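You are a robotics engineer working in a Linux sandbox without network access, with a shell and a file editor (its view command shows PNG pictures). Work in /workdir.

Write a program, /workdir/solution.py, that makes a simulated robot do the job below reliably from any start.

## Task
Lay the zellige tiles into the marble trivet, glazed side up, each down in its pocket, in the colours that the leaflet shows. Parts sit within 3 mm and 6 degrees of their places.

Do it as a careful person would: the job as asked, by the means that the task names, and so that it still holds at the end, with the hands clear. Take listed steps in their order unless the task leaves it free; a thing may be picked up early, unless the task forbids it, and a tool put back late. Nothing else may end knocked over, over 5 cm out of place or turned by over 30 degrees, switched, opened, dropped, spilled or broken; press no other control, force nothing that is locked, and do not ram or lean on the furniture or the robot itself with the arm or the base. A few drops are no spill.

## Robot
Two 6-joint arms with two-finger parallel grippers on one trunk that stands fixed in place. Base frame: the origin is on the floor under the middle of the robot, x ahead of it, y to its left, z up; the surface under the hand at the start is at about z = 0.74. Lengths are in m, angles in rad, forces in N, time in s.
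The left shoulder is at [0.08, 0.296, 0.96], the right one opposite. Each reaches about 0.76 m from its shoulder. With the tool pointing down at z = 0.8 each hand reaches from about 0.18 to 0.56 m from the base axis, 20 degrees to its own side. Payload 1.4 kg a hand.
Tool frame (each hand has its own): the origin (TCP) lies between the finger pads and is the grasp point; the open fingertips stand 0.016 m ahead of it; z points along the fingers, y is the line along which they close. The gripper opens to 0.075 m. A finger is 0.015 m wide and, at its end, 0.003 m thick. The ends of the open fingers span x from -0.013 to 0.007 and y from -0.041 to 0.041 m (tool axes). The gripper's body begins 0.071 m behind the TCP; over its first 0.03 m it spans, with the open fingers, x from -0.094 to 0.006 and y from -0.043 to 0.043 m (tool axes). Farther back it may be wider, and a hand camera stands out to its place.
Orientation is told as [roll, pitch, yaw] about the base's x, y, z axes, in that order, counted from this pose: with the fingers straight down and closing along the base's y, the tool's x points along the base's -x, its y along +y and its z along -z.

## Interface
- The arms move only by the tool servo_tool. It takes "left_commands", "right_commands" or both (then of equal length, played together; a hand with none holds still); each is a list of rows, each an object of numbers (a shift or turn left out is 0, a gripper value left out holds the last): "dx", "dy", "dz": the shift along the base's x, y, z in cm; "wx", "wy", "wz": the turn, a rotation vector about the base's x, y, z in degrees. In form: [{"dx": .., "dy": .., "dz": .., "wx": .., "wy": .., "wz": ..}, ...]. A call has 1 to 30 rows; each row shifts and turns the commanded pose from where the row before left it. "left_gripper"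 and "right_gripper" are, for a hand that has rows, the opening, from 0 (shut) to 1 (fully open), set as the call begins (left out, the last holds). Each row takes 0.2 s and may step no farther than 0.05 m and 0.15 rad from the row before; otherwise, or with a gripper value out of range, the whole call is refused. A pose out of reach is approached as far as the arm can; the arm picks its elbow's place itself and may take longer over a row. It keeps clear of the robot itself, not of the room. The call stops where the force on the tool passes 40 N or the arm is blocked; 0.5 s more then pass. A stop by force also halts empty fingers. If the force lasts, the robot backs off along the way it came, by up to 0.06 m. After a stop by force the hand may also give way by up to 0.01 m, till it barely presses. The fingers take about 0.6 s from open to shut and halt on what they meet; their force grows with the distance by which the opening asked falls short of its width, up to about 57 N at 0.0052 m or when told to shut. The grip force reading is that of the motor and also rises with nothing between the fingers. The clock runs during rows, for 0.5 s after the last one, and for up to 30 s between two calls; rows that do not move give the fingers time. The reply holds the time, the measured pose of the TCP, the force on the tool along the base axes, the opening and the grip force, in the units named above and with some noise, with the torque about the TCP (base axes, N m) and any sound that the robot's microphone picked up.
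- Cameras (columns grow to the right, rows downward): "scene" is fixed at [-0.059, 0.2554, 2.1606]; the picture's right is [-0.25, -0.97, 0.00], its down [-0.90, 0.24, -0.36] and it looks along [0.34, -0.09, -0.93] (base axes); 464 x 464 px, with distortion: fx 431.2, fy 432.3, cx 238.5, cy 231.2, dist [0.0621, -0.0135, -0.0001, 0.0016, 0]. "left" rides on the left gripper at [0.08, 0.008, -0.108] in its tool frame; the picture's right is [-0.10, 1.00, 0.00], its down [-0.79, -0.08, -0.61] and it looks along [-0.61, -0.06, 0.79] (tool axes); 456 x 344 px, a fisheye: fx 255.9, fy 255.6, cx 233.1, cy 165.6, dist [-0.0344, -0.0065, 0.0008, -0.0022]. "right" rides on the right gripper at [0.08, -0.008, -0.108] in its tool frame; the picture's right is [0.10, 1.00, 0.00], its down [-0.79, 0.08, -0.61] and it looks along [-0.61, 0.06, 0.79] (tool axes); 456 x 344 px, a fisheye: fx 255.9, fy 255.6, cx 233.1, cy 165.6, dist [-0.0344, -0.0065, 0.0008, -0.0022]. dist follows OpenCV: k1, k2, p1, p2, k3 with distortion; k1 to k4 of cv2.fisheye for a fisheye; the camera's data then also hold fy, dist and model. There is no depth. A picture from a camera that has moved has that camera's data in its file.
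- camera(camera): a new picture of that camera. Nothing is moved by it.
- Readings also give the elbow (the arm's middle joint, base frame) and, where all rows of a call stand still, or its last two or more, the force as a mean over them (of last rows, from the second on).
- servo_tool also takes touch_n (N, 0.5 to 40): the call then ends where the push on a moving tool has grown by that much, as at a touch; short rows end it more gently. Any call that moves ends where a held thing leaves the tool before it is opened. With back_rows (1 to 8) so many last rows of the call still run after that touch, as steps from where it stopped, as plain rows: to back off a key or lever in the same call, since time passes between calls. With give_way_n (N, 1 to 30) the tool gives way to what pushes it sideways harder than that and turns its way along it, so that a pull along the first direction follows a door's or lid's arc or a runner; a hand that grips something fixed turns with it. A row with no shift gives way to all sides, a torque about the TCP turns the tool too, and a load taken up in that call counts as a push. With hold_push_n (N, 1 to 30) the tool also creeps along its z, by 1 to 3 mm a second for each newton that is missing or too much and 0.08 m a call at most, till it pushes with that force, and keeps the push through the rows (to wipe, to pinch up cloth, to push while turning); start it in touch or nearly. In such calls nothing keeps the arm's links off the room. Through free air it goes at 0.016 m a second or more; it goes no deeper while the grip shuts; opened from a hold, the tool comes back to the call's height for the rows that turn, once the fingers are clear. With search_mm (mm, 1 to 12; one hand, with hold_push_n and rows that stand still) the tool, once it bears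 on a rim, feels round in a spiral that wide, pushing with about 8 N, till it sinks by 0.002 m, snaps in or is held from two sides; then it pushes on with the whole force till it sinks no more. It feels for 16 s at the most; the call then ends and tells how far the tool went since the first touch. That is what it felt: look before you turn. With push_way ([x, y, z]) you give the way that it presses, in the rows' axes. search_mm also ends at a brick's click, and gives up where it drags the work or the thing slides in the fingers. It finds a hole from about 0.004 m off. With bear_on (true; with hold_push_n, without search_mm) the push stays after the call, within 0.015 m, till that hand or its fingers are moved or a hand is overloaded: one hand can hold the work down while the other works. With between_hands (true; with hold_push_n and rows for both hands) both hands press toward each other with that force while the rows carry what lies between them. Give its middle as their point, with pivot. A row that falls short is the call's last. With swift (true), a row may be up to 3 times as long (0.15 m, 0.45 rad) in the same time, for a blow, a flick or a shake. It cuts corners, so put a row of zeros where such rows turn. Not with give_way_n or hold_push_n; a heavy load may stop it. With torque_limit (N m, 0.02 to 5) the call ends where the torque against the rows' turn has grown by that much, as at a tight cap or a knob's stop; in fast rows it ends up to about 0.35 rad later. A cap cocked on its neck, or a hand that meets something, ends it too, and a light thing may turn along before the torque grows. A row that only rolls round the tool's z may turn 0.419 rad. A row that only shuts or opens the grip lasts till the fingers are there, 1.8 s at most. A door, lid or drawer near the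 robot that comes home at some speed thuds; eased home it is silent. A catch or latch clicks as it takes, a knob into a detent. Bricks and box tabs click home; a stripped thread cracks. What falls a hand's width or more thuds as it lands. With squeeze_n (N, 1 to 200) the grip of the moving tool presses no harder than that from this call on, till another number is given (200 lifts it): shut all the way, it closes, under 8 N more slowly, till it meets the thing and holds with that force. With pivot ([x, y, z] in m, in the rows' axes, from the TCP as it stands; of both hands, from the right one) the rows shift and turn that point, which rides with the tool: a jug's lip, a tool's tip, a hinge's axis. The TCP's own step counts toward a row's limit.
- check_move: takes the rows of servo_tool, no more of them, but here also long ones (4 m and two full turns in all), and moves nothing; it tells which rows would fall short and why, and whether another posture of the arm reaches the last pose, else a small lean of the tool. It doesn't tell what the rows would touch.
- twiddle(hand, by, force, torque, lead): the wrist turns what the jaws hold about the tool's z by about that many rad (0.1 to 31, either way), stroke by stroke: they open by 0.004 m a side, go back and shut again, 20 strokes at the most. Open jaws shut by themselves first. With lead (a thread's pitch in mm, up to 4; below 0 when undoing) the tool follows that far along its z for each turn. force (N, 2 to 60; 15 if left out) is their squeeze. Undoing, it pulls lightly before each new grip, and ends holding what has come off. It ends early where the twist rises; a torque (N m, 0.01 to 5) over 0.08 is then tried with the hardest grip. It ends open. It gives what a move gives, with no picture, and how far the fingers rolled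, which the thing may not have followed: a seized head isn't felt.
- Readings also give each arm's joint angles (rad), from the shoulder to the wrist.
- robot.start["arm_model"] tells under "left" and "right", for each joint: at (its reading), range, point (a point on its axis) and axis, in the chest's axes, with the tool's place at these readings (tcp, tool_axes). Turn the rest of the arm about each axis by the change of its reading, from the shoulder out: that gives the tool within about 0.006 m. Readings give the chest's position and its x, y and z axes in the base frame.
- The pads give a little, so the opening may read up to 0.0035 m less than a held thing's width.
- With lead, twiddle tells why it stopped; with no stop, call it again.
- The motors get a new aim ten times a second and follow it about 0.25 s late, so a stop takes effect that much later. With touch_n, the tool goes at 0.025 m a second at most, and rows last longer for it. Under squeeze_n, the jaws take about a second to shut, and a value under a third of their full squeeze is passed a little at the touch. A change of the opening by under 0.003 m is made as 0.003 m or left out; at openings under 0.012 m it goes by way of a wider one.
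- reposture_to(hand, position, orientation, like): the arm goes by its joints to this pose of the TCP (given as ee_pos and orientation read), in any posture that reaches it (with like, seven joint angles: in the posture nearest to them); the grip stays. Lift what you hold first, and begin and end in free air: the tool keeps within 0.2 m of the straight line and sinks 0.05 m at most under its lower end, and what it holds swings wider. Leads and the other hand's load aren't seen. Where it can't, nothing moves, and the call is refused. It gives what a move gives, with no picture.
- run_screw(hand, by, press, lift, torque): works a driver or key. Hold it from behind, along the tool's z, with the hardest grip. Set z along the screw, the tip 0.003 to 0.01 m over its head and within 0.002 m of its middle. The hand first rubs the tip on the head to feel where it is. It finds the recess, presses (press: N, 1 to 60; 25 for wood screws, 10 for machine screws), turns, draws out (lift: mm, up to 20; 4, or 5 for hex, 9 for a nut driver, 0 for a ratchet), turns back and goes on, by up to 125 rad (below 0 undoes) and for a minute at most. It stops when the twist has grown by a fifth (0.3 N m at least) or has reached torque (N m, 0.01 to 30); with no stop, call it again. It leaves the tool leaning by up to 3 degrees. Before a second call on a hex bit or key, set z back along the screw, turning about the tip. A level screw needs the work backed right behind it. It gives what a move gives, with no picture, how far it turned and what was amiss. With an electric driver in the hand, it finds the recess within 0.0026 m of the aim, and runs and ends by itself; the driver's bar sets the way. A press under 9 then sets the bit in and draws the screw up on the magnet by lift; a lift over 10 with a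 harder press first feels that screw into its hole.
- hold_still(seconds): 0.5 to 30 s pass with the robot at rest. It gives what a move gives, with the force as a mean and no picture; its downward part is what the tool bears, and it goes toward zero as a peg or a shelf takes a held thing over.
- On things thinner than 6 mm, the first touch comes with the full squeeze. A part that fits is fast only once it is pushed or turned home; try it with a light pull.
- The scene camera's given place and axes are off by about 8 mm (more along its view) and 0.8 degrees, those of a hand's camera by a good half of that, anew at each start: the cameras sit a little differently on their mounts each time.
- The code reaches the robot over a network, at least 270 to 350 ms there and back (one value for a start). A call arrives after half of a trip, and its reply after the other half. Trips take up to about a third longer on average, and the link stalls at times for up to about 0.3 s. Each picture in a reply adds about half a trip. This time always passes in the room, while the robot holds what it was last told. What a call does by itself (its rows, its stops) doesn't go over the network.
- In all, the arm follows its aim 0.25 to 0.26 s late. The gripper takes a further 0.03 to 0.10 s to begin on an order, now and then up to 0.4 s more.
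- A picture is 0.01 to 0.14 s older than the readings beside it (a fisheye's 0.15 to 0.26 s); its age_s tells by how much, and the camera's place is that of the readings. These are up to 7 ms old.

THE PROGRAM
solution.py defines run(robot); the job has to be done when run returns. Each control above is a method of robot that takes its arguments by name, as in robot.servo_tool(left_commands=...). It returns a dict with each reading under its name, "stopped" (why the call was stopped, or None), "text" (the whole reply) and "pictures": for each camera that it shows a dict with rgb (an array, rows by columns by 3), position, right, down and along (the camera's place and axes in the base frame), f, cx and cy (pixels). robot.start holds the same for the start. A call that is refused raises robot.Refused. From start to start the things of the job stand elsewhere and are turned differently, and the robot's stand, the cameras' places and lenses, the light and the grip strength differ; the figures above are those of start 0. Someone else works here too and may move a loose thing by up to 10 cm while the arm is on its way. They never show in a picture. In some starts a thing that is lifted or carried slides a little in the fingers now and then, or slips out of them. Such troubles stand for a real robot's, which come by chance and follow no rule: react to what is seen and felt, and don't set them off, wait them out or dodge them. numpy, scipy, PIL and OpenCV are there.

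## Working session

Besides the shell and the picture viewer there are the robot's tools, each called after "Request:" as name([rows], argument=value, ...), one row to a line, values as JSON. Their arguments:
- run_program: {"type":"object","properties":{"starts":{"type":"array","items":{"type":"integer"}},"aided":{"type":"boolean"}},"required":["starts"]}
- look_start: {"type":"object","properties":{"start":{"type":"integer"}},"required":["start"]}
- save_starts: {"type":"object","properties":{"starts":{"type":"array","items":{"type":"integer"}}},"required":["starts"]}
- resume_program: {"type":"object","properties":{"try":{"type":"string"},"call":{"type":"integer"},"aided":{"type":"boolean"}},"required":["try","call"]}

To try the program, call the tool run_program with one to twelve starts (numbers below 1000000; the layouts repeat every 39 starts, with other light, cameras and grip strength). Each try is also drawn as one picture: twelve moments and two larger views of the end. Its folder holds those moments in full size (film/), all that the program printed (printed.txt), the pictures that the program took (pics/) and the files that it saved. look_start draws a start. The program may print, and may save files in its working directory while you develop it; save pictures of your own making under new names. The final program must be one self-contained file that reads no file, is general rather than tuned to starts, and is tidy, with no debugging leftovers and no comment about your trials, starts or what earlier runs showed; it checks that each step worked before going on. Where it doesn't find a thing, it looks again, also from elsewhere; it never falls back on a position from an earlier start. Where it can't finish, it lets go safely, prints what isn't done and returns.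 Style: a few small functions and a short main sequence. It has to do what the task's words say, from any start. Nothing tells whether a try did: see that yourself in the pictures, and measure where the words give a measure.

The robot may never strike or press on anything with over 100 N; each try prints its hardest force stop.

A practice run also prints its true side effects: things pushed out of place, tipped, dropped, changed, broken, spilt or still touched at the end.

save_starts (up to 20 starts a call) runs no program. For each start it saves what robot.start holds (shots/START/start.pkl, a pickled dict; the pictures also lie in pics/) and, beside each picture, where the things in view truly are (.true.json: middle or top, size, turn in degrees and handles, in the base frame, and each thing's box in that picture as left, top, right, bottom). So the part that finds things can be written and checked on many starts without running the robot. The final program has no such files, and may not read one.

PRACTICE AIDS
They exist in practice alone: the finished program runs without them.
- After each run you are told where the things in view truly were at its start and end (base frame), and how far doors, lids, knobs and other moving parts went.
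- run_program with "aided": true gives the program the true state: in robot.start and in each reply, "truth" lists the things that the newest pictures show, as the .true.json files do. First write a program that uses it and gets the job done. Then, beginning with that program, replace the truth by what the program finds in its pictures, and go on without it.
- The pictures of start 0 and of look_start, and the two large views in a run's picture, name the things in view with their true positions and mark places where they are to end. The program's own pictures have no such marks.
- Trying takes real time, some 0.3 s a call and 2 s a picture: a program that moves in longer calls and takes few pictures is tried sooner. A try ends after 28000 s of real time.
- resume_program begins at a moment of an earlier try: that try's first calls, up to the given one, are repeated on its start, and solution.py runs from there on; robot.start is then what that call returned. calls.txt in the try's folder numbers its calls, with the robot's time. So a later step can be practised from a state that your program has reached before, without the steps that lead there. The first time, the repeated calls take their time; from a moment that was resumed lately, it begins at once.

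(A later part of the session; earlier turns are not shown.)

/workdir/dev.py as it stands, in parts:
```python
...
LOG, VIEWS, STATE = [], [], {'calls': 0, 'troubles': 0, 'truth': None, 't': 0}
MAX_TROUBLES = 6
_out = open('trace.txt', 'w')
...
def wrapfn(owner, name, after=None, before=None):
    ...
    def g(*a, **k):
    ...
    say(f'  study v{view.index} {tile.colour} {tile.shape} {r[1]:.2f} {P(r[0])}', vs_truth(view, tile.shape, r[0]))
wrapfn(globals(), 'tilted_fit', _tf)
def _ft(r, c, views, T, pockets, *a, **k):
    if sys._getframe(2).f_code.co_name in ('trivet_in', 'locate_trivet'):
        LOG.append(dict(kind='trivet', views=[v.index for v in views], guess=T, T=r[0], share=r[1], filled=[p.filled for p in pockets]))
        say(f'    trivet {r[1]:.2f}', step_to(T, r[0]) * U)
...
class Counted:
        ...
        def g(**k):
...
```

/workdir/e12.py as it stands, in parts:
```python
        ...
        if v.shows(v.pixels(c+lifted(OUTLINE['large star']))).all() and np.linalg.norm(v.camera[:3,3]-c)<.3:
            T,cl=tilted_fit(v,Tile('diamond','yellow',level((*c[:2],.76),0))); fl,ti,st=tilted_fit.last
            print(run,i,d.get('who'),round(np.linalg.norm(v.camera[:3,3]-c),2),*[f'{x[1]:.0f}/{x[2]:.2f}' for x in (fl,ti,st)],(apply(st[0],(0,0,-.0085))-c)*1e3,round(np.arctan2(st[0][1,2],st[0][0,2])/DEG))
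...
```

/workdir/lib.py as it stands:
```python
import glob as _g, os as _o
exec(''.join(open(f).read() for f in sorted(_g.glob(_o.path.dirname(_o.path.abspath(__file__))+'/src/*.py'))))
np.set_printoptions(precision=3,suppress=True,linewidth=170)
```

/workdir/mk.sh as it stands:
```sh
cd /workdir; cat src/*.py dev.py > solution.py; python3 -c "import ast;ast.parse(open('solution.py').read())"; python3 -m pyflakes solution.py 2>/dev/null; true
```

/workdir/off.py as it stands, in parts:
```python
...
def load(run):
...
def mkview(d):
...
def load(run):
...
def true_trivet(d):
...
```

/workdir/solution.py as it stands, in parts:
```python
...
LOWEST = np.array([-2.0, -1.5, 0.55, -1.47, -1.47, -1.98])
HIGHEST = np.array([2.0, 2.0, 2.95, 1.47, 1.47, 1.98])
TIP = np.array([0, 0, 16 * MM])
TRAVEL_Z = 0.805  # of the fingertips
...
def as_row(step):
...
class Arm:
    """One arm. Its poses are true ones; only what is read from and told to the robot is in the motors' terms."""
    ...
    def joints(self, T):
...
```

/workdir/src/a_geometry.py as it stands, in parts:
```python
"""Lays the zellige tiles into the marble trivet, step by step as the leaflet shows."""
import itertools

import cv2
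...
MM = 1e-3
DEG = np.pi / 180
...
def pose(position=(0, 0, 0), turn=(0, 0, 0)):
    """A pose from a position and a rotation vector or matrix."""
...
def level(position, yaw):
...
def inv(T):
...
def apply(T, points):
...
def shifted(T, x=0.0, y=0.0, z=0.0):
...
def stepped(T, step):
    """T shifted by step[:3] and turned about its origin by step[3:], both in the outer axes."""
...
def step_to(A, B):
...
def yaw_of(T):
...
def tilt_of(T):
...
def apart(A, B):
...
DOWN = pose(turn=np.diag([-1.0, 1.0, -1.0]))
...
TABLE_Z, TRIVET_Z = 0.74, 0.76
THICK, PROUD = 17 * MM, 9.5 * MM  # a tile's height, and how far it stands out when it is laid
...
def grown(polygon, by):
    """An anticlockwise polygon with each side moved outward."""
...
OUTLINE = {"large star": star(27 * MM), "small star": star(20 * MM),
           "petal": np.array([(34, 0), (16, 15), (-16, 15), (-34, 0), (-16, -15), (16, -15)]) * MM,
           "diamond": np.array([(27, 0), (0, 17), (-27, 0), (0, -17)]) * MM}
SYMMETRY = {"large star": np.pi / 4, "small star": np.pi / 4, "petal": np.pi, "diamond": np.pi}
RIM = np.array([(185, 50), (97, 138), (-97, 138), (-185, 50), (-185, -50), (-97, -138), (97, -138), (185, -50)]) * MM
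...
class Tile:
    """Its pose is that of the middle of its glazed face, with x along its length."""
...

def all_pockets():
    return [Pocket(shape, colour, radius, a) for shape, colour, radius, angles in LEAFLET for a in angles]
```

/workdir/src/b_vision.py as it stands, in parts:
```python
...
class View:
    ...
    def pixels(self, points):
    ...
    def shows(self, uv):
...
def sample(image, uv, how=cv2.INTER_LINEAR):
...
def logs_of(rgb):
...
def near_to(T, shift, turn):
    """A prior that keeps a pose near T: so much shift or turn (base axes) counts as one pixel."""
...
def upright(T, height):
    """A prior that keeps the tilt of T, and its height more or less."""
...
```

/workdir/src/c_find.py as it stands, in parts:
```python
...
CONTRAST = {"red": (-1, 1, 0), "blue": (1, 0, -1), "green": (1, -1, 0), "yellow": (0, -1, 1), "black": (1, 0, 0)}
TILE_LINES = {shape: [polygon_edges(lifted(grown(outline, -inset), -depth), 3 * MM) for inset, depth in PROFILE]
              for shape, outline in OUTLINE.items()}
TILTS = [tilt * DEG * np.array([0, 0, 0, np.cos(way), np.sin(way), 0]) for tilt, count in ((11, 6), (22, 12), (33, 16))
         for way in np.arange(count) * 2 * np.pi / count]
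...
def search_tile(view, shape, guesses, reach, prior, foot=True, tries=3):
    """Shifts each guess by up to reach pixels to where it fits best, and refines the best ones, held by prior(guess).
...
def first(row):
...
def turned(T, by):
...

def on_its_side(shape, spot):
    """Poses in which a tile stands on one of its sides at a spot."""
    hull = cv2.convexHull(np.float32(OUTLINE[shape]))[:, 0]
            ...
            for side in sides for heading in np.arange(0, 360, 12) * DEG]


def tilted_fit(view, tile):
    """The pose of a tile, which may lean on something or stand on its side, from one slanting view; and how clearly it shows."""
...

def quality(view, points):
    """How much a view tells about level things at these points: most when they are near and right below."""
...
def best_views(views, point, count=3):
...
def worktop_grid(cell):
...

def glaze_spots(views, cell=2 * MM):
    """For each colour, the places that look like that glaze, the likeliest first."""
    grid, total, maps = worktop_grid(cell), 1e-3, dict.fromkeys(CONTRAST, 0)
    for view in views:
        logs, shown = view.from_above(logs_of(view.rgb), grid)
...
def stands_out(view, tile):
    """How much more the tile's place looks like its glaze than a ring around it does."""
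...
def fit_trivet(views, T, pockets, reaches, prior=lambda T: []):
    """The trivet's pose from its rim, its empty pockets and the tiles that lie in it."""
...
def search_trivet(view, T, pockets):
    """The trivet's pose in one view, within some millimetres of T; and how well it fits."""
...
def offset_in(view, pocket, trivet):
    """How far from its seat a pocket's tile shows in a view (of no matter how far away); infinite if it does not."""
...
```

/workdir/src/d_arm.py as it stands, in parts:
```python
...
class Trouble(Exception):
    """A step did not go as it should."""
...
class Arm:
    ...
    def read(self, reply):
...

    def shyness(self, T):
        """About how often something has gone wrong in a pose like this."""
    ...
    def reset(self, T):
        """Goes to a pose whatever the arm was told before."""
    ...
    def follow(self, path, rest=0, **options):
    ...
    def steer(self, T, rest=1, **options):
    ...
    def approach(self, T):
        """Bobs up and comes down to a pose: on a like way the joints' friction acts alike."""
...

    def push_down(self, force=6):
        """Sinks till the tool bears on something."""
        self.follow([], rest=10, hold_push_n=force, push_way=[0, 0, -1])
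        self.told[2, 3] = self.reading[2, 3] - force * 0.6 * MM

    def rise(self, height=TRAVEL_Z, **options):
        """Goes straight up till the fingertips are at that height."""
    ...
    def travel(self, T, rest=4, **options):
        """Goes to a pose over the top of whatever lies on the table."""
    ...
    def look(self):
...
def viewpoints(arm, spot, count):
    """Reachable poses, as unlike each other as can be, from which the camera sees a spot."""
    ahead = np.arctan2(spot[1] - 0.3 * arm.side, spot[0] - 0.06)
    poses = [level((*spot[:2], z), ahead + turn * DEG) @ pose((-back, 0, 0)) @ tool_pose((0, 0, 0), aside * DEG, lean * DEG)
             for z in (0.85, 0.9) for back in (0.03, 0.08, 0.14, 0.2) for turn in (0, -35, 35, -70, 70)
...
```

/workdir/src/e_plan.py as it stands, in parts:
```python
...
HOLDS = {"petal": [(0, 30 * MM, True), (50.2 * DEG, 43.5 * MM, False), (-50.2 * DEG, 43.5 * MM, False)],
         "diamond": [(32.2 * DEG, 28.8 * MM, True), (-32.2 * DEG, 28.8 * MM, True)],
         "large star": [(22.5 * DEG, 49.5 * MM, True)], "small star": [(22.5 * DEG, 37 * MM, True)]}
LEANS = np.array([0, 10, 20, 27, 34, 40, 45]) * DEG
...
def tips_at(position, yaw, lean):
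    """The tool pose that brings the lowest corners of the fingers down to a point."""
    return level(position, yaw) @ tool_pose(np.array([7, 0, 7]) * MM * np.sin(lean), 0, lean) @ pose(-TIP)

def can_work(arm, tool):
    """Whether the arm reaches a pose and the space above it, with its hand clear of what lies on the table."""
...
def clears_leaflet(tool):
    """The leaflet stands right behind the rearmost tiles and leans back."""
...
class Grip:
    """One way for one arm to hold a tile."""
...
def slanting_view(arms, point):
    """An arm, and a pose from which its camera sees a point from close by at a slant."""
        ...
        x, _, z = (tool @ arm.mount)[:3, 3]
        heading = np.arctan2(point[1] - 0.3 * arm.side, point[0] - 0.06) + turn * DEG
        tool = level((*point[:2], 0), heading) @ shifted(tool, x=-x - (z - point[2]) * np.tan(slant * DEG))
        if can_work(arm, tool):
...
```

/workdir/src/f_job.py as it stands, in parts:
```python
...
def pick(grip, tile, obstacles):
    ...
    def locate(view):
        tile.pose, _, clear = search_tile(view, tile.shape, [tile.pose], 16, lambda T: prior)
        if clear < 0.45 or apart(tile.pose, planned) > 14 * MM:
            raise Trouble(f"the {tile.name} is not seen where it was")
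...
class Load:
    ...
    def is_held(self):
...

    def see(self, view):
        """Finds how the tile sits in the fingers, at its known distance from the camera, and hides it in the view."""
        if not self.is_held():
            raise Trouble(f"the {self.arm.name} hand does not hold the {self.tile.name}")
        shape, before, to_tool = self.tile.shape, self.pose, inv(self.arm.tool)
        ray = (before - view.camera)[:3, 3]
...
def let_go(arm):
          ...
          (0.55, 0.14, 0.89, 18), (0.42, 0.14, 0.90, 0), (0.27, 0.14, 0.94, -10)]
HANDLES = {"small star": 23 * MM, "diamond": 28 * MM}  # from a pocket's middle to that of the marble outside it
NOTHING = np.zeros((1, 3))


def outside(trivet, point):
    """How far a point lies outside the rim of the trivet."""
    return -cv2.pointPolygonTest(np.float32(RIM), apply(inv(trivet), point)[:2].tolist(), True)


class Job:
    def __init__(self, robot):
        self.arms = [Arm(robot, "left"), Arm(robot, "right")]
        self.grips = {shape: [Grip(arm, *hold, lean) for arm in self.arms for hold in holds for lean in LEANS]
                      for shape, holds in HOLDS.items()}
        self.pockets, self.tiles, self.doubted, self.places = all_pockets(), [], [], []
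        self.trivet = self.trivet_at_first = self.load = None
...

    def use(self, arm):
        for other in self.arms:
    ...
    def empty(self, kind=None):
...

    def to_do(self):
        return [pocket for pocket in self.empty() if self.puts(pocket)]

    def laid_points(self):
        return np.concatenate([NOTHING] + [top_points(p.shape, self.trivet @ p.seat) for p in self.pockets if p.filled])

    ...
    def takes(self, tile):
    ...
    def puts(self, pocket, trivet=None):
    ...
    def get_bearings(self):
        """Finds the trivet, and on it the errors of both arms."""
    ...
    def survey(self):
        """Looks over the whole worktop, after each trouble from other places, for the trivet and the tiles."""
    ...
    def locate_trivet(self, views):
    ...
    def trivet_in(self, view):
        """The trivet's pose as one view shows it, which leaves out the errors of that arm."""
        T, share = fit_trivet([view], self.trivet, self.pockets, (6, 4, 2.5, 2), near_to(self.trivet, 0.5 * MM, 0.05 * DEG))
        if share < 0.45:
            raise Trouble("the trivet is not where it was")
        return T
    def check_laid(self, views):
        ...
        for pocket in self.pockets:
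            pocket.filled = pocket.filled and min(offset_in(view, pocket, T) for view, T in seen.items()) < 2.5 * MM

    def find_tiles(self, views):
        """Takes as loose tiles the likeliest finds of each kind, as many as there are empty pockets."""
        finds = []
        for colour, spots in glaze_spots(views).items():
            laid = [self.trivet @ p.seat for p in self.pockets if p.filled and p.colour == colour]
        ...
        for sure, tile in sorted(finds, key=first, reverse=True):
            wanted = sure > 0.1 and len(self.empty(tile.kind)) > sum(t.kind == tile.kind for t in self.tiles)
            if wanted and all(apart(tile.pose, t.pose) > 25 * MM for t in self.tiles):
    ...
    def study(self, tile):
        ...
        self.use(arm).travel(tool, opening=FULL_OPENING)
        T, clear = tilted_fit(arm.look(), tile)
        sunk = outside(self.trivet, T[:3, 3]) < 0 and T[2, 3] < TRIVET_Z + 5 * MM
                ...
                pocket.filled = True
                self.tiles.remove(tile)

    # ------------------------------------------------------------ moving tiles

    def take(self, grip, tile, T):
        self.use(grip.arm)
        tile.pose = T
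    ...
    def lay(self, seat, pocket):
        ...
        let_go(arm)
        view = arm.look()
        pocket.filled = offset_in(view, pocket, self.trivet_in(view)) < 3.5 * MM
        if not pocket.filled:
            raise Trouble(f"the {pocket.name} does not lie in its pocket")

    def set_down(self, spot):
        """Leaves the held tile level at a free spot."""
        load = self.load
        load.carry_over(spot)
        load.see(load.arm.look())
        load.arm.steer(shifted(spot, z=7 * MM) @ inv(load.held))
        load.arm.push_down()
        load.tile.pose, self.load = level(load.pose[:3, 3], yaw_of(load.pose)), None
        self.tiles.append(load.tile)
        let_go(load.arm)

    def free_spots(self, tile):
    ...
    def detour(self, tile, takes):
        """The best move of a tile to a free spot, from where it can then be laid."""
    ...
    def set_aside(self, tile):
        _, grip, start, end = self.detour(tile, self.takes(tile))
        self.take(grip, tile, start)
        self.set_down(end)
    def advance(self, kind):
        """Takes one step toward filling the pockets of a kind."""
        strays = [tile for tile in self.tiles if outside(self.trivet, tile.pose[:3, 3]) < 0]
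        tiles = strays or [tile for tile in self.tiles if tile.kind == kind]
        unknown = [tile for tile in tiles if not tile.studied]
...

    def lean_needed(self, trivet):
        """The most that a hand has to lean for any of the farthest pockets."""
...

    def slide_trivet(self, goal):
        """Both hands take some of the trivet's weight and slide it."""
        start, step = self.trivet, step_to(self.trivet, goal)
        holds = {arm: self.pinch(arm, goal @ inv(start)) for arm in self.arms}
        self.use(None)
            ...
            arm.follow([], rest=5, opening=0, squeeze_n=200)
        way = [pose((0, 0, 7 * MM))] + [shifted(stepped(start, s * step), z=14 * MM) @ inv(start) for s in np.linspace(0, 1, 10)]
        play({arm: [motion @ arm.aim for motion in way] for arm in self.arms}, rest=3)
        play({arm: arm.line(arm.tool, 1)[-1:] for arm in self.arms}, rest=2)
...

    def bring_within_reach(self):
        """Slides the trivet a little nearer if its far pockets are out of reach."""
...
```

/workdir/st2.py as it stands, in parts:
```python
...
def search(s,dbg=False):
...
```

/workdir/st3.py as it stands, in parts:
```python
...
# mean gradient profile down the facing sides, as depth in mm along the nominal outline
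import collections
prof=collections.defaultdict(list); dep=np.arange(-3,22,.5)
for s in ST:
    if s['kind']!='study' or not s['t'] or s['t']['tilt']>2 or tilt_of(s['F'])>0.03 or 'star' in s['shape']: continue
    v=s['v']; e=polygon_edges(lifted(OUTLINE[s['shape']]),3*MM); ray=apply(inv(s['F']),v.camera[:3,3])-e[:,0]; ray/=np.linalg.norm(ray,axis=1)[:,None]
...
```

View /workdir/v/a.png

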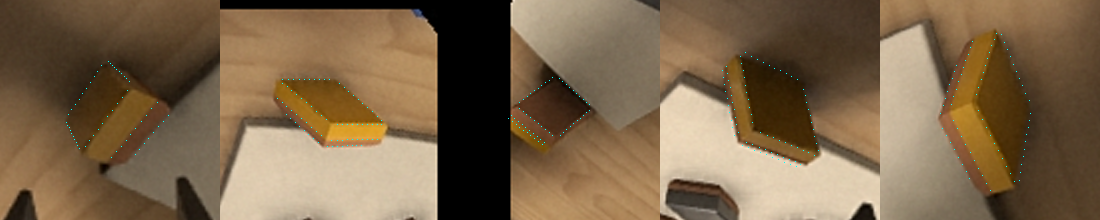

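```bash
cd /workdir && python3 - <<'E'
def sub(f,a,b,n=1):
    s=open(f).read(); assert s.count(a)==n,(f,a,s.count(a)); open(f,'w').write(s.replace(a,b))
def between(f,a,b,new):
    s=open(f).read(); i=s.index(a); k=s.index(b,i) if b else len(s); open(f,'w').write(s[:i]+new+s[k:])
A,B,C,D,E,F=[f'src/{x}.py' for x in 'a_geometry b_vision c_find d_arm e_plan f_job'.split()]
sub(A,'import itertools\n','import collections\nimport contextlib\nimport itertools\n')
between(C,'def on_its_side','def quality','''def lying_fit(view, tile):
    """As search_tile, for a tile that lies level or leans on something."""
    guesses, ray = turned(level(tile.pose[:3, 3], yaw_of(tile.pose)), 10 * DEG), (view.camera - tile.pose)[:3, 3]
    flat = search_tile(view, tile.shape, guesses, 26, lambda T: upright(T, 4 * MM))
    guesses = [stepped(T, tilt) for T in guesses for tilt in TILTS]
    tilted = search_tile(view, tile.shape, [T for T in guesses if T[:3, 2] @ ray > 0.25 * np.linalg.norm(ray)], 26,
                         lambda T: near_to(T, 4 * MM, 10 * DEG), tries=5)
    return tilted if tilted[1] > 1.04 * flat[1] and 6.5 * DEG < tilt_of(tilted[0]) < 45 * DEG else flat


def standing_fit(view, tile):
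    """As search_tile, for a tile that stands on one of its sides."""
    hull = cv2.convexHull(np.float32(OUTLINE[tile.shape]))[:, 0]
    sides = {round(np.arctan2(y, x) / DEG) % round(SYMMETRY[tile.shape] / DEG) for x, y in np.roll(hull, -1, 0) - hull}
    guesses = [level(tile.pose[:3, 3], heading) @ pose(turn=(np.pi / 2, 0, 0)) @ level((0, 0, THICK / 2), -side * DEG)
               for side in sides for heading in np.arange(0, 360, 12) * DEG]
    T, support, clear = search_tile(view, tile.shape, guesses, 26, lambda T: upright(T, 2 * MM), tries=5)

    def unglazed(T):
        points, _, outward = np.moveaxis(TILE_LINES[tile.shape][0], 1, 0)
        band = points[(apply(inv(T), view.camera[:3, 3]) * outward).sum(1) > 30 * MM] - (0, 0, 3 * MM)
        return np.mean(logs_of(sample(view.rgb, view.pixels(apply(T, band)))) @ CONTRAST[tile.colour])

    return min(T, T @ pose((0, 0, -THICK), (np.pi, 0, 0)), key=unglazed), support, clear


def close_fit(view, tile):
    """The pose of a tile from one slanting view, and how clearly it shows."""
    lying, standing = lying_fit(view, tile), standing_fit(view, tile)
    return (standing if standing[1] > 1.3 * lying[1] and standing[2] > 0.6 else lying)[::2]


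''')
sub(C,'''def glaze_spots(views, cell=2 * MM):
    """For each colour, the places that look like that glaze, the likeliest first."""
    grid, total, maps = worktop_grid(cell), 1e-3, dict.fromkeys(CONTRAST, 0)
''','''def glaze_spots(views, trivet, cell=2 * MM):
    """For each colour, the places that look like that glaze, the likeliest first."""
    grid, total, maps = worktop_grid(cell), 1e-3, dict.fromkeys(CONTRAST, 0)
    grid[outside(trivet, grid) < 0, 2] += 15 * MM
''')
sub(A,'''def all_pockets():''','''def outside(trivet, points):
    """How far points lie outside the rim of the trivet."""
    outward = grown(RIM, MM) - RIM
    outward = (np.roll(RIM, -1, 0) - RIM)[:, ::-1] * (1, -1)
    return ((apply(inv(trivet), points)[..., :2] @ outward.T - (RIM * outward).sum(1)) / np.hypot(*outward.T)).max(-1)


def all_pockets():''')
sub(A,'    outward = grown(RIM, MM) - RIM\n','')
sub(D,'''    def push_down(self, force=6):
        """Sinks till the tool bears on something."""
        self.follow([], rest=10, hold_push_n=force, push_way=[0, 0, -1])
''','''    def push_down(self, rows=10, force=6):
        """Sinks till the tool bears on something."""
        self.follow([], rest=rows, hold_push_n=force, push_way=[0, 0, -1])
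''')
sub(D,'''    def shyness(self, T):''','''    def heading_to(self, point):
        return np.arctan2(point[1] - 0.3 * self.side, point[0] - 0.06)

    def shyness(self, T):''')
sub(D,'    ahead = np.arctan2(spot[1] - 0.3 * arm.side, spot[0] - 0.06)\n','    ahead = arm.heading_to(spot)\n')
sub(E,'''        heading = np.arctan2(point[1] - 0.3 * arm.side, point[0] - 0.06) + turn * DEG
''','''        heading = arm.heading_to(point) + turn * DEG
''')
# ---- job
sub(F,'search_tile(view, tile.shape, [tile.pose], 16, lambda T: prior)','search_tile(view, tile.shape, turned(tile.pose, 12 * DEG), 20, lambda T: prior)')
sub(F,'apart(tile.pose, planned) > 14 * MM','apart(tile.pose, planned) > 16 * MM')
sub(F,'''    def see(self, view):
        """Finds how the tile sits in the fingers, at its known distance from the camera, and hides it in the view."""
        if not self.is_held():
            raise Trouble(f"the {self.arm.name} hand does not hold the {self.tile.name}")
''','''    def check(self):
        if not self.is_held():
            raise Trouble(f"the {self.arm.name} hand does not hold the {self.tile.name}")

    def see(self, view):
        """Finds how the tile sits in the fingers, at its known distance from the camera, and hides it in the view."""
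        self.check()
''')
between(F,'HANDLES = {','    def use(self','''HANDLES = {"small star": 23 * MM, "diamond": 28 * MM}  # from a pocket's middle to that of the marble outside it
NOTHING = np.zeros((1, 3))
PATIENCE = 7  # setbacks in a row after which a kind of tile is given up


class Job:
    def __init__(self, robot):
        self.arms = [Arm(robot, "left"), Arm(robot, "right")]
        self.grips = {shape: [Grip(arm, *hold, lean) for arm in self.arms for hold in holds for lean in LEANS]
                      for shape, holds in HOLDS.items()}
        self.pockets, self.tiles, self.doubted, self.places = all_pockets(), [], [], []
        self.trivet = self.trivet_at_first = self.load = self.kind = None
        self.troubles, self.setbacks = 0, collections.Counter()

''')
between(F,'    def to_do(self)','    def laid_points','''    def to_do(self):
        later = self.handles().values() if self.drawn_in() else ()
        return [p for p in self.empty() if p not in later and self.setbacks[p.kind] < PATIENCE and self.puts(p)]

''')
between(F,'''        T, share = fit_trivet([view], self.trivet''','''            raise Trouble("the trivet is not where''','''        T, share = search_trivet(view, self.trivet, self.pockets)
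        if share < 0.4:
''')
sub(F,'for view, T in seen.items()) < 2.5 * MM','for view, T in seen.items()) < 5 * MM')
sub(F,'glaze_spots(views).items()','glaze_spots(views, self.trivet).items()')
sub(F,'wanted = sure > 0.1 and','wanted = sure > 0.04 and')
between(F,'''        T, clear = tilted_fit(arm.look(), tile)''','    # ------------------------------------------------------------ moving tiles','''        view = arm.look()
        for pocket in self.empty(tile.kind):
            if apart(self.trivet @ pocket.seat, tile.pose) < 15 * MM and is_laid(view, pocket, self.trivet_in(view)):
                pocket.filled = True
                return self.tiles.remove(tile)
        T, clear = close_fit(view, tile)
        sunk = outside(self.trivet, T[:3, 3]) < 0 and T[2, 3] < TRIVET_Z + 5 * MM
        if clear < 0.45 or sunk or apart(T, tile.pose) > 28 * MM:
            self.doubted.append(tile)
            raise Trouble(f"the {tile.name} is not where it seemed to be")
        tile.pose, tile.studied = T, True
        if tilt_of(T) > 60 * DEG:
            self.topple(tile)
            raise Trouble(f"the {tile.name} stood on its side")

''')
open(C,'a').write('''

def is_laid(view, pocket, trivet):
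    return offset_in(view, pocket, trivet) < 3 * MM and stands_out(view, Tile(*pocket.kind, trivet @ pocket.seat)) > 0.2
''')
sub(F,'''    def take(self, grip, tile, T):
''','''    def topple(self, tile):
        """Tips a tile that stands on its side over onto its back."""
        middle, back = apply(tile.pose, (0, 0, -THICK / 2)) + (0, 0, 2 * MM), -tile.pose[:3, 2] * (1, 1, 0)
        for arm, lean in itertools.product(sorted(self.arms, key=lambda arm: -arm.side * middle[1]), (20, 10, 34, 0)):
            start, end = (tips_at(middle + way * MM * back, arm.heading_to(middle), lean * DEG) for way in (-32, 18))
            if can_work(arm, start) and can_work(arm, end) and clears_leaflet(end):
                self.use(arm).travel(shifted(start, z=20 * MM), opening=0)
                arm.approach(start)
                return arm.steer(end)

    def take(self, grip, tile, T):
''')
sub(F,'''        self.tiles.remove(tile)
        if tilt_of(T) < 5''','''        self.load.check()
        self.tiles.remove(tile)
        if tilt_of(T) < 5''')
sub(F,'''            raise Trouble(f"the {pocket.name} does not lie in its pocket")
''','''            raise Trouble(f"the {pocket.name} does not lie in its pocket")
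        self.setbacks[pocket.kind] = 0
''')
sub(F,'''        _, grip, start, end = self.detour(tile, self.takes(tile))
''','''        self.setbacks[self.kind] += 1
        _, grip, start, end = self.detour(tile, self.takes(tile))
''')
sub(F,'''        """Takes one step toward filling the pockets of a kind."""
''','''        """Takes one step toward filling the pockets of a kind."""
        self.kind = kind
''')
between(F,'    def lean_needed(self','    def slide_trivet','''    def handles(self):
        """For each arm, the pocket at its side of the trivet by which it can take hold."""
        pockets = [p for p in self.pockets if p.shape == "small star" or p.colour == "yellow" and abs(p.seat[0, 3]) < MM]
        return {arm: max(pockets, key=lambda p: arm.side * np.sin(yaw_of(self.trivet @ p.seat))) for arm in self.arms}

    def drawn_in(self):
        """Whether the trivet is farther from its place than it may stay, and can still be slid back."""
        return apart(self.trivet, self.trivet_at_first) > 45 * MM and not any(p.filled for p in self.handles().values())

    def pinch(self, arm, pocket, motion):
        """A pose in which the arm holds the marble between an empty pocket and the rim."""
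        spot = self.trivet @ pocket.seat @ pose((HANDLES[pocket.shape], 0, -PROUD - 6 * MM))
        for lean in LEANS:
            tool = tips_at(spot[:3, 3], yaw_of(spot) - arm.side * np.pi / 2, lean)
            if can_work(arm, tool) and can_work(arm, motion @ tool) and arm.shyness(tool) < 1.5:
                return tool
        raise Trouble("the trivet cannot be taken hold of")

''')
sub(F,'holds = {arm: self.pinch(arm, goal @ inv(start)) for arm in self.arms}','holds = {arm: self.pinch(arm, pocket, goal @ inv(start)) for arm, pocket in self.handles().items()}')
sub(F,'''        way = [pose((0, 0, 7 * MM))] + [shifted(stepped(start, s * step), z=14 * MM) @ inv(start) for s in np.linspace(0, 1, 10)]
''','''        shares = np.linspace(0, 1, np.clip(int(apart(start, goal) / (6 * MM)), 8, 24))
        way = [pose((0, 0, 7 * MM))] + [shifted(stepped(start, s * step), z=14 * MM) @ inv(start) for s in shares]
''')
between(F,'    def bring_within_reach',None,'''    def slide_to(self, goal):
        for _ in range(3):
            if apart(self.trivet, goal) < 8 * MM and abs(step_to(self.trivet, goal)[5]) < 6 * DEG:
                break
            self.slide_trivet(goal)

    def handy_place(self):
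        """The nearest place to the trivet's own at which no hand has to lean far for the farthest pockets."""
        far = sorted(self.pockets, key=lambda pocket: -(self.trivet @ pocket.seat)[0, 3])[:4]
        for nearer in (0, 42, 80, 110, 140):
            goal = shifted(self.trivet_at_first, x=-nearer * MM)
            if all(any(grip.lean < 35 * DEG for grip in self.puts(pocket, goal)) for pocket in far):
                break
        return goal

    # ------------------------------------------------------------ the whole

    def note_trouble(self):
        self.troubles += 1
        self.setbacks[self.kind] += 1
        for arm in self.arms:
            arm.mishaps.append(arm.tool)

    def free_hands(self):
        """Puts down what is still held, at a free spot if it can, and brings both hands up and clear."""
        if self.load and self.load.is_held():
            with contextlib.suppress(Trouble):
                self.set_down(self.detour(self.load.tile, {self.load.grip: (0, None)})[3])
        load, self.load = self.load, None
        if load and load.arm.opening > 10 * MM:
            with contextlib.suppress(Trouble):
                load.arm.push_down(rows=24)
            let_go(load.arm)
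        for arm in self.arms:
            if apply(arm.tool, TIP)[2] < TRAVEL_Z - 15 * MM:
                let_go(arm)
        for arm in self.arms:
            arm.rise(0.85, rest=2)
            arm.reset(arm.tool)

    def lay_all(self):
        """Lays what can be laid, and sees afterwards that it all lies in place."""
        for _ in range(3):
            while pockets := self.to_do():
                self.advance(pockets[0].kind)
            self.survey()
            if not self.to_do():
                break

    def work(self):
        """Does what is still to be done, from whatever state things are in."""
        if self.troubles:
            self.free_hands()
        if self.trivet is None:
            self.get_bearings()
        self.survey()
        if len(self.empty()) == len(self.pockets) and self.setbacks[None] < PATIENCE:
            self.slide_to(self.handy_place())
        self.lay_all()
        if self.drawn_in():
            self.slide_to(shifted(self.trivet_at_first, x=-30 * MM))
            self.lay_all()


def run(robot):
    job = Job(robot)
    while job.troubles < 30:
        try:
            job.work()
            break
        except (Trouble, ValueError) as trouble:
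            print("Looking again:", trouble)
            job.note_trouble()
    with contextlib.suppress(Trouble):
        job.free_hands()
        job.use(None)
    print("Not laid:", ", ".join(pocket.name for pocket in job.empty()) or "nothing")
''')
sub('dev.py',"wrapfn(globals(), 'tilted_fit', _tf)","wrapfn(globals(), 'close_fit', _tf)")
sub('dev.py',"in ('trivet_in', 'locate_trivet')","in ('search_trivet', 'locate_trivet')")
sub('dev.py','MAX_TROUBLES = 6','MAX_TROUBLES = 9')
E
sh mk.sh
sed -i "s/T,cl=tilted_fit(v,Tile('diamond','yellow',level((\*c\[:2\],.76),0))); fl,ti,st=tilted_fit.last/tl=Tile('diamond','yellow',level((*c[:2],.76),0)); fl=ti=lying_fit(v,tl); st=standing_fit(v,tl)/; s/<.3:/<.4:/" e12.py && python3 e12.py
cat > plan1.py <<'E'
from off import *
import time,json,glob,sys
from multiprocessing import Pool
class R: 
    start=pickle.load(open('shots/0/start.pkl','rb')); Refused=Exception
S=pickle.load(open('surv.pkl','rb'))
def f(run):
    ds=S[run]
    job=Job(R); vs=[mkview(d) for d in ds]; job.trivet=job.trivet_at_first=true_trivet(ds[0]); t=time.time()
    job.locate_trivet(best_views(vs,job.trivet[:3,3])); job.check_laid(vs); job.find_tiles(vs); t1=time.time()
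    log=[]
    def slide(goal):
        l=[round(tilt_of(job.pinch(a,p,goal@inv(job.trivet))@DOWN)/DEG) for a,p in job.handles().items()]
        job.trivet=goal; log.append(f'SLIDE{apart(job.trivet_at_first,goal)*1e3:.0f}{l}')
    job.slide_trivet=slide; job.use=lambda a:a; job.survey=lambda:0
    def st(tile): slanting_view(job.arms,tile.pose[:3,3]); tile.studied=True
    job.study=st
    def take(g,tile,T): job.carried=g,tile; job.tiles.remove(tile); job.places.append(tile.pose[:3,3]); log.append(f'{g.arm.name[0]}{g.lean/DEG:.0f}'+'s'*(abs(g.width-.0435)<1e-4))
    job.take=take
    def lay(seat,p): p.filled=True; job.setbacks[p.kind]=0
    def sd(spot): job.carried[1].pose=spot; job.tiles.append(job.carried[1]); log[-1]+=f'>({spot[0,3]:.2f},{spot[1,3]:.2f})'
    job.lay=lay; job.set_down=sd; n=len(job.tiles)
    try: job.work()
    except Trouble as e: log.append(str(e))
    print(run,n,f'{t1-t:.0f}s {time.time()-t1:.0f}s',*log,len(job.empty()),flush=True)
Pool(2).map(f,list(S))
E
OMP_NUM_THREADS=1 python3 plan1.py
```

```text
017_start37 6 None 0.31 17/0.48 17/0.48 90/0.84 [1.3 4.9 6.8] -177
017_start37 9 None 0.39 36/0.62 36/0.62 68/0.86 [-5.5 -8.3  6. ] -176
017_start37 13 None 0.37 11/0.41 11/0.41 35/0.74 [-0.   3.9  5.6] -173
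017_start37 14 None 0.31 -4/0.26 -4/0.26 41/0.74 [15.9  3.1  5.6] -178
017_start37 18 None 0.35 -0/0.30 -0/0.30 72/0.80 [ 3.1 -6.6  5.8] -176
017_start37 30 None 0.17 7/0.33 7/0.33 83/0.75 [5.7 0.6 4.4] -175
017_start37 40 None 0.34 -1/0.29 -1/0.29 73/0.76 [  8.1 -10.    5.8] -174
019_start37 2 study_trivet 0.38 15/0.44 15/0.44 60/0.85 [ 7.1 21.3  6.5] -175
019_start37 3 study_trivet 0.24 26/0.49 26/0.49 133/0.89 [-2.1  4.5  5.8] -177
019_start37 6 study_trivet 0.28 38/0.55 38/0.55 74/0.83 [-1.6  4.5  5.6] 179
019_start37 9 study_trivet 0.39 41/0.59 41/0.59 64/0.84 [-3.7 -1.1  6.2] -175
019_start37 13 survey 0.38 12/0.43 12/0.43 37/0.77 [ 3.8 -0.8  5.8] -173
019_start37 14 survey 0.31 -11/0.19 -11/0.19 42/0.75 [17.6  0.1  5.4] -177
019_start37 18 survey 0.35 -16/0.19 -16/0.19 73/0.80 [ 2.6 -8.2  5.7] -176
019_start37 32 _collect 0.2 14/0.38 14/0.38 143/0.79 [ 2.7 -9.3  4.2] 179
019_start37 33 _collect 0.17 20/0.40 20/0.40 161/0.81 [ 4.7 -7.6  5.2] -174
016_start28 19 2s 6s l27 r0 l10 r20 l40 l10 r10 r20 l34 l10 r10 l20 r27 l10 r10 r20 l34 r10 r34 0
017_start11 19 2s 8s l20 l10 r10 r34 l0>(0.31,0.03) l27 l10 r20 r20 l27 r10 l10 r20 l34 l10 r10 l20 r34 r20 r10>(0.31,0.03) l10 0
017_start0 19 2s 10s l10 l20 l10 r20 r0>(0.27,-0.03) l20 l10 r27 l34 r10>(0.27,-0.03) l10 l10 r20 l27 r27 l10 l20 r20 r10>(0.31,-0.03) l27 l20 r20 0
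017_start14 19 3s 9s l20 l10 r10 r34 l0>(0.31,0.03) l27 r20 l10 r20 l27 r10 l10 r20 l34 r10 l10 l20 r34 r20 r10>(0.31,0.03) l10 0
017_start31 19 3s 6s l27 r10 l20 r27 l40 r10 l20 r27 l34 r10 l10 l20 r34 l10 r10 r27 l40 r10 r27 0
017_start21 19 2s 10s SLIDE110[20, 34] l10 l10 l20 r20 l20s>(0.40,0.41) l20 l10 l34 r20s>(0.31,-0.05) l10 r20s>(0.31,-0.05) l10 l10 l27 r10 l10 l27 r20>(0.31,-0.05) l20 r20 l34 SLIDE30[20, 27] r34 l40 0
017_start37 19 3s 9s l20 r10 l10 l27 r0>(0.27,-0.05) l34 r20 l10 r20 l27 r10 l10 r20 l34 l10 r10 l20 r34 r20 r10>(0.31,0.03) l10 0
017_start30 19 2s 9s l27 r20 r10 l20 l34 l20 r20s>(0.33,-0.38) r10 l20s>(0.31,0.14) r20 r27s>(0.33,-0.38) r20 l10 l20 r20 r20 l10 r10 r27 l34 r10 r34 0
017_start38 19 3s 0s a tile lies out of reach 19
```

```bash
cd /workdir && cat > plan3.py <<'E'
from off import *
import glob,json
from multiprocessing import Pool
class R: 
    start=pickle.load(open('shots/0/start.pkl','rb')); Refused=Exception
def f(s):
    job=Job(R); things={}
    for f in glob.glob(f'shots/{s}/**/*.true.json',recursive=True):
        tr=json.load(open(f)); tr=tr if isinstance(tr,list) else tr.get('things',tr)
        for t in tr: things[tuple(t['centre'])]=t
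    t=[t for t in things.values() if 'trivet' in t['name']][0]
    job.trivet=job.trivet_at_first=level(np.array(t['centre'])+(0,0,.01),t['yaw']*DEG)
    job.tiles=[Tile(t['name'][:-5],'red',level(np.array(t['centre'])+(0,0,.0085),t['yaw']*DEG)) for t in things.values() if 'tile' in t['name']]
    out=[]
    for t in job.tiles:
        try: slanting_view(job.arms,t.pose[:3,3])
        except Trouble: out.append(f'noview{np.round(t.pose[:2,3],2)}')
        k=job.takes(t)
        if not k: out.append(f'notake {t.shape}{np.round(t.pose[:2,3],2)}')
        elif min(g.lean for g in k)>35*DEG: out.append(f'lean{min(g.lean for g in k)/DEG:.0f}{np.round(t.pose[:2,3],2)}')
    goal=job.handy_place(); d=apart(goal,job.trivet)*1e3
    if d:
        try: out.append(str([round(tilt_of(job.pinch(a,p,goal@inv(job.trivet))@DOWN)/DEG) for a,p in job.handles().items()]))
        except Trouble: out.append('NOPINCH')
    job.trivet=goal; out.append('max %d'%max(min((g.lean/DEG for g in job.puts(p)),default=180) for p in job.pockets))
    return f'{s} n{len(job.tiles)} slide{d:.0f} '+' '.join(out)
np.set_printoptions(precision=2)
print('\n'.join(Pool(2).map(f,range(39))))
E
OMP_NUM_THREADS=1 python3 plan3.py
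```

```text
0 n15 slide0 max 27
1 n15 slide42 [0, 27] max 34
2 n15 slide0 max 34
3 n15 slide0 max 34
4 n15 slide42 [0, 20] max 34
5 n15 slide0 max 34
6 n15 slide0 max 27
7 n15 slide80 [10, 20] max 34
8 n15 slide42 noview[0.22 0.3 ] notake diamond[0.22 0.3 ] [0, 10] max 27
9 n15 slide42 [0, 0] max 34
10 n15 slide80 [10, 20] max 34
11 n15 slide0 max 34
12 n15 slide42 [0, 34] max 27
13 n15 slide0 max 34
14 n15 slide0 max 34
15 n15 slide42 [20, 0] max 34
16 n15 slide0 noview[0.24 0.37] max 34
17 n15 slide0 max 34
18 n15 slide80 [10, 20] max 34
19 n15 slide80 [10, 20] max 34
20 n15 slide0 noview[0.24 0.3 ] max 34
21 n15 slide110 [20, 34] max 34
22 n15 slide42 [0, 20] max 34
23 n15 slide0 max 34
24 n15 slide110 [20, 20] max 34
25 n15 slide0 noview[0.24 0.37] max 27
26 n15 slide0 noview[0.24 0.37] max 34
27 n15 slide80 [10, 20] max 34
28 n15 slide0 max 34
29 n15 slide0 max 34
30 n15 slide0 max 34
31 n15 slide0 max 34
32 n15 slide80 [0, 10] max 34
33 n15 slide0 noview[0.21 0.3 ] notake diamond[0.21 0.3 ] max 27
34 n15 slide0 max 34
35 n15 slide42 [0, 20] max 34
36 n15 slide0 noview[0.22 0.28] notake diamond[0.22 0.28] max 34
37 n15 slide0 max 34
38 n15 slide0 noview[0.22 0.45] notake large star[0.22 0.45] max 27
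```

```bash
cd /workdir && cat exp3.py | head -70; ls runs/024_start3; head -c 2500 runs/024_start3/trace.txt; head -c 1500 runs/024_start3/printed.txt
```

```text
def _exp(robot):
    import re
    arm = Arm(robot, 'left'); arm.reset(arm.parked); other = Arm(robot, 'right'); other.reset(other.parked); out = []
    for lean in (0, 20, 34, 45):
        for head in (0, -45, 45, -90, 90):
            for y in (-0.1, 0.0, 0.1, 0.2, 0.3, 0.4, 0.5):
                for z in (0.749, 0.81):
                    way = [arm.told] + [tips_at((x, y, z), head * DEG, lean * DEG) for x in 0.40 - 0.008 * np.arange(30)]
                    ok = [arm.reaches(T) for T in way[1:]]
                    if not any(ok): continue
                    k0 = ok.index(True); way = way[:1] + way[1 + k0:]
                    r = robot.check_move(left_commands=[as_row(step_to(a, b)) for a, b in zip(way, way[1:])])
                    out.append((lean, head, y, z, way[1:], ok[k0:], r['text']))
    pickle.dump(out, open('probe.pkl', 'wb'))
_run = _exp
calls.txt
film
film.png
log.pkl
moves.pkl
pics
printed.txt
probe.pkl
solution.py
trace.txt
```

Request:
look_start(start=33)

```text
time: 0.0
left_ee_pos: [0.3544, 0.1787, 0.9624]
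left_orientation: [0.005, -0.011, -0.011]
left_contact_force: [-0.3, 0.4, -0.4]
left_torque: [-0.01, 0.05, 0.0]
left_width: 0.0751
left_finger_force: 0.0
left_joint angles: [0.349, 0.33, 0.0, 1.508, 1.297, 1.578, 0.339]
left_elbow: [0.1589, 0.2639, 1.2099]
right_ee_pos: [0.3532, -0.1757, 0.9628]
right_orientation: [0.009, -0.002, 0.009]
right_contact_force: [-0.8, 0.4, -0.2]
right_torque: [0.01, 0.02, 0.03]
right_width: 0.0751
right_finger_force: 0.0
right_joint angles: [0.351, 0.332, 0.0, 1.504, 1.3, 1.562, 0.342]
right_elbow: [0.16, -0.2639, 1.2099]
chest position: [0.0002, 0.0001, 0.96]
chest axes: [[1.0, -0.0004, 0.0], [0.0004, 1.0, 0.0], [0.0, 0.0, 1.0]]
pictures: runs/025_start33/pics/000_scene.png, runs/025_start33/pics/000_right.png, runs/025_start33/pics/000_left.png
```

View /workdir/runs/025_start33/pics/000_scene.png

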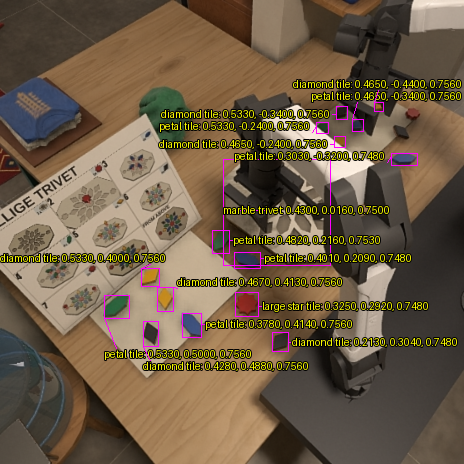

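```bash
cd /workdir && python3 - <<'E'
from off import *
import re,collections
out=pickle.load(open('runs/024_start3/probe.pkl','rb'))
tab=collections.defaultdict(dict)
for lean,head,y,z,way,ok,text in out:
    if z>.76: continue
    m=[l for l in text.split('\n') if 'row' in l]
    b=re.search(r"row (\d+)[^;]*?: (the arm would meet the robot's body|[^;]*)",text)
    first_bad=re.findall(r"row (\d+): ([^;]*);",text)
    lastok=[T for T,o in zip(way,ok) if o][-1]
    if first_bad:
        k=int(first_bad[0][0])-1; s=f"{apply(way[k],TIP)[0]*1e3:.0f}{'B' if 'body' in first_bad[0][1] else 'j'}"
    else: s='--- '
    tab[lean,head][y]=s+f'/{apply(lastok,TIP)[0]*1e3:.0f}'
for k,v in tab.items(): print(k,' '.join(f'{v.get(y,""):9s}' for y in (-0.1,0,.1,.2,.3,.4,.5)))
print(out[3][-1][:600])
E
```

```text
(0, 0) --- /168  --- /168  --- /168  184B/168  200B/168  168B/168  --- /168 
(0, -45) 208B/168  208B/168  208B/168  208B/168  208B/168  208B/168  176B/168 
(0, 45) 208B/176  208B/168  208B/168  208B/168  208B/168  200B/168  --- /168 
(0, -90) 216B/168  224B/168  224B/168  224B/168  224B/176  224B/192           
(0, 90)                               224B/192  224B/176  224B/168  --- /168 
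(20, 0) 298B/170  298B/170  298B/170  298B/178  306B/234  306B/178  --- /170 
(20, -45) 258B/170  258B/170  258B/170  258B/194  258B/218  226B/170  178B/170 
(20, 45) 274B/250  274B/210  274B/170  274B/170  274B/218  274B/194  274B/170 
(20, -90) 224B/168  224B/168  224B/168  224B/176  224B/176  288j/352           
(20, 90)                               288j/352  224B/176  224B/176  176B/168 
(34, 0) 316B/172  316B/172  324B/172  316B/252  324B/300  324B/252  --- /172 
(34, -45) 275B/171  275B/171  275B/171  275B/267  275B/251  235B/179  195j/227 
(34, 45) 283B/315  283B/275  283B/227  283B/179  283B/251  283B/267  283B/171 
(34, -90) 216B/168  216B/168  216B/168  216B/192  216B/232                     
(34, 90)                                         216B/232  216B/192  176B/168 
(45, 0) 325B/173  325B/173  325B/173  325B/309  325B/349  325B/309  --- /173 
(45, -45) 276B/172  276B/172  276B/260  276B/308  276B/268  244B/220  244j/276 
(45, 45)           292B/324  292B/276  292B/220  292B/268  292B/308  292B/260 
(45, -90) 216B/168  216B/168  216B/192  216B/192  288j/368                     
(45, 90)                                         288j/368  216B/192  184B/192 
every row is in reach
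```

```bash
cd /workdir && sed -i 's|tool_pose(np.array(\[7, 0, 7\]) \* MM \* np.sin(lean), 0, lean)|tool_pose(7 * MM * np.sin([lean, 0, abs(lean)]), 0, lean)|' src/e_plan.py && grep -n "7 \* MM \* np.sin" src/e_plan.py && cat > exp3.py <<'E'

def _exp(robot):
    arm = Arm(robot, 'left'); arm.reset(arm.parked); other = Arm(robot, 'right'); other.reset(other.parked); out = []
    def okj(T):
        a, s = arm.joints(T); return s > 0 and (a > LOWEST - OVERRUN).all() and (a < HIGHEST + OVERRUN).all()
    for opening, leans, ys, zs in ((45, (-20, -10, 0, 10, 20, 34), (0.0, 0.15, 0.25, 0.3, 0.35, 0.45, 0.55), (0.749, 0.81)), (0, (0, -10), (0.1, 0.3), (0.749,)), (75, (0, -10), (0.1, 0.3), (0.749,))):
      arm.follow([], rest=5, opening=opening * MM)
      for lean in leans:
        for head in (0, -30, 30, -60, 60, -90, 90):
            for y in ys:
                for z in zs:
                    way = [arm.told] + [tips_at((x, y, z), head * DEG, lean * DEG) for x in 0.334 - 0.006 * np.arange(30)]
                    ok = [okj(T) for T in way[1:]]
                    if not any(ok): continue
                    k0 = ok.index(True); way = way[:1] + way[1 + k0:]
                    r = robot.check_move(left_commands=[as_row(step_to(a, b)) for a, b in zip(way, way[1:])])
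                    out.append((opening, lean, head, y, z, way[1:], ok[k0:], r['text']))
    pickle.dump(out, open('probe.pkl', 'wb'))
_run = _exp
E
cat src/*.py dev.py exp3.py > solution.py
```

```text
15:    return level(position, yaw) @ tool_pose(7 * MM * np.sin([lean, 0, abs(lean)]), 0, lean) @ pose(-TIP)
```

Request:
run_program(starts=[3])

```text
start 3: the program ran to its end; ended at 224 s after 605 calls; force stops 0; side effects: none; picture: runs/026_start3/film.png
truly, at the start (base frame, m): marble trivet middle [0.51, 0.03, 0.75], turned -78.0 degrees; large star tile middle [0.468, 0.383, 0.756], turned 166.0 degrees; petal tile middle [0.399, 0.517, 0.756], turned 133.0 degrees; diamond tile middle [0.366, 0.425, 0.756], turned 31.0 degrees; petal tile middle [0.533, 0.5, 0.756], turned -90.0 degrees; diamond tile middle [0.533, -0.34, 0.756], turned -87.0 degrees; petal tile middle [0.278, 0.362, 0.748], turned 70.0 degrees; diamond tile middle [0.465, -0.24, 0.756], turned -87.0 degrees; petal tile middle [0.533, 0.3, 0.756], turned -93.0 degrees; diamond tile middle [0.479, 0.476, 0.756], turned -85.0 degrees; petal tile middle [0.465, -0.34, 0.756], turned -93.0 degrees; diamond tile middle [0.444, -0.463, 0.756], turned -176.0 degrees; petal tile middle [0.533, -0.24, 0.756], turned -90.0 degrees; diamond tile middle [0.428, 0.282, 0.756], turned -28.0 degrees; petal tile middle [0.295, -0.275, 0.748], turned 114.0 degrees; diamond tile middle [0.533, 0.4, 0.756], turned -87.0 degrees
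truly, at the end (base frame, m): marble trivet middle [0.51, 0.03, 0.75], turned -78.0 degrees; large star tile middle [0.468, 0.383, 0.756], turned 166.0 degrees; petal tile middle [0.399, 0.517, 0.756], turned 133.0 degrees; diamond tile middle [0.366, 0.425, 0.756], turned 31.0 degrees; petal tile middle [0.533, 0.5, 0.756], turned -90.0 degrees; diamond tile middle [0.533, -0.34, 0.756], turned -87.0 degrees; petal tile middle [0.278, 0.362, 0.748], turned 70.0 degrees; diamond tile middle [0.465, -0.24, 0.756], turned -87.0 degrees; petal tile middle [0.533, 0.3, 0.756], turned -93.0 degrees; diamond tile middle [0.479, 0.476, 0.756], turned -85.0 degrees; petal tile middle [0.465, -0.34, 0.756], turned -93.0 degrees; diamond tile middle [0.444, -0.463, 0.756], turned -176.0 degrees; petal tile middle [0.533, -0.24, 0.756], turned -90.0 degrees; diamond tile middle [0.428, 0.282, 0.756], turned -28.0 degrees; petal tile middle [0.295, -0.275, 0.748], turned 114.0 degrees; diamond tile middle [0.533, 0.4, 0.756], turned -87.0 degrees
```

```bash
cd /workdir && cat > pr1.py <<'E'
from off import *
import re,collections
out=pickle.load(open('runs/026_start3/probe.pkl','rb'))
tab=collections.defaultdict(dict); D=[]
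for op,lean,head,y,z,way,ok,text in out:
    bad=re.findall(r"row (\d+): ([^;]*);",text)
    if bad:
        k=int(bad[0][0])-1; s=f"{apply(way[k],TIP)[0]*1e3:.0f}{'B' if 'body' in bad[0][1] else 'j'}"
        if 'body' in bad[0][1]: D.append((op,way[k],1,(lean,head,y,z)))
    else: s='-'; k=len(way)
    if k: D.append((op,way[k-1],0,(lean,head,y,z)))
    tab[op,z,lean,head][y]=s
if __name__=='__main__':
  for k,v in tab.items():
    if k[2]<=10 and k[3]>=0 and (k[1]<.76 or k[2]==10): print(k,' '.join(f'{v.get(y,""):5s}' for y in ((0,.15,.25,.3,.35,.45,.55) if k[0]==45 else (.1,.3))))
E
python3 pr1.py
```

```text
(45, 0.749, -20, 0) -     -     -     -     -     -     -    
(45, 0.749, -20, 30) 170B  170B  170B  170B  170B  -     -    
(45, 0.749, -20, 60) 189B  189B  189B  189B  189B  -     -    
(45, 0.749, -20, 90)       208B  208B  208B  208B  -     -    
(45, 0.749, -10, 0) 159B  159B  159B  171B  159B  159B  -    
(45, 0.749, -10, 30) 177B  177B  177B  177B  177B  -     -    
(45, 0.749, -10, 60) 195B  195B  195B  195B  195B  -     -    
(45, 0.749, -10, 90)       208B  208B  208B  208B  -     -    
(45, 0.749, 0, 0) 166B  166B  196B  202B  190B  166B  -    
(45, 0.749, 0, 30) 184B  184B  184B  190B  190B  -     -    
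(45, 0.749, 0, 60) 202B  202B  202B  202B  202B  -     -    
(45, 0.749, 0, 90)       250j  208B  208B  208B  -     -    
(45, 0.749, 10, 0) 269B  269B  269B  269B  269B  179B  -    
(45, 0.81, 10, 0) 173B  173B  233B  239B  203B  173B  -    
(45, 0.749, 10, 30) 257B  257B  263B  257B  257B  257B  -    
(45, 0.81, 10, 30) 191B  191B  191B  209B  233B  161B  -    
(45, 0.749, 10, 60) 227j  227B  227B  227B  227B  227B  -    
(45, 0.81, 10, 60) 227j  197B  197B  197B  197B  161B  -    
(45, 0.749, 10, 90)             208B  208B  208B  202B  -    
(45, 0.81, 10, 90)             196B  196B  196B  -     -    
(0, 0.749, 0, 0) 166B  202B 
(0, 0.749, 0, 30) 178B  190B 
(0, 0.749, 0, 60) 196B  196B 
(0, 0.749, 0, 90)       202B 
(0, 0.749, -10, 0) 159B  171B 
(0, 0.749, -10, 30) 165B  165B 
(0, 0.749, -10, 60) 189B  189B 
(0, 0.749, -10, 90) 292j  202B 
(75, 0.749, 0, 0) 166B  202B 
(75, 0.749, 0, 30) 196B  196B 
(75, 0.749, 0, 60) 214B  214B 
(75, 0.749, 0, 90)       220B 
(75, 0.749, -10, 0) 159B  171B 
(75, 0.749, -10, 30) 183B  183B 
(75, 0.749, -10, 60) 207B  207B 
(75, 0.749, -10, 90) 292j  220B 
```

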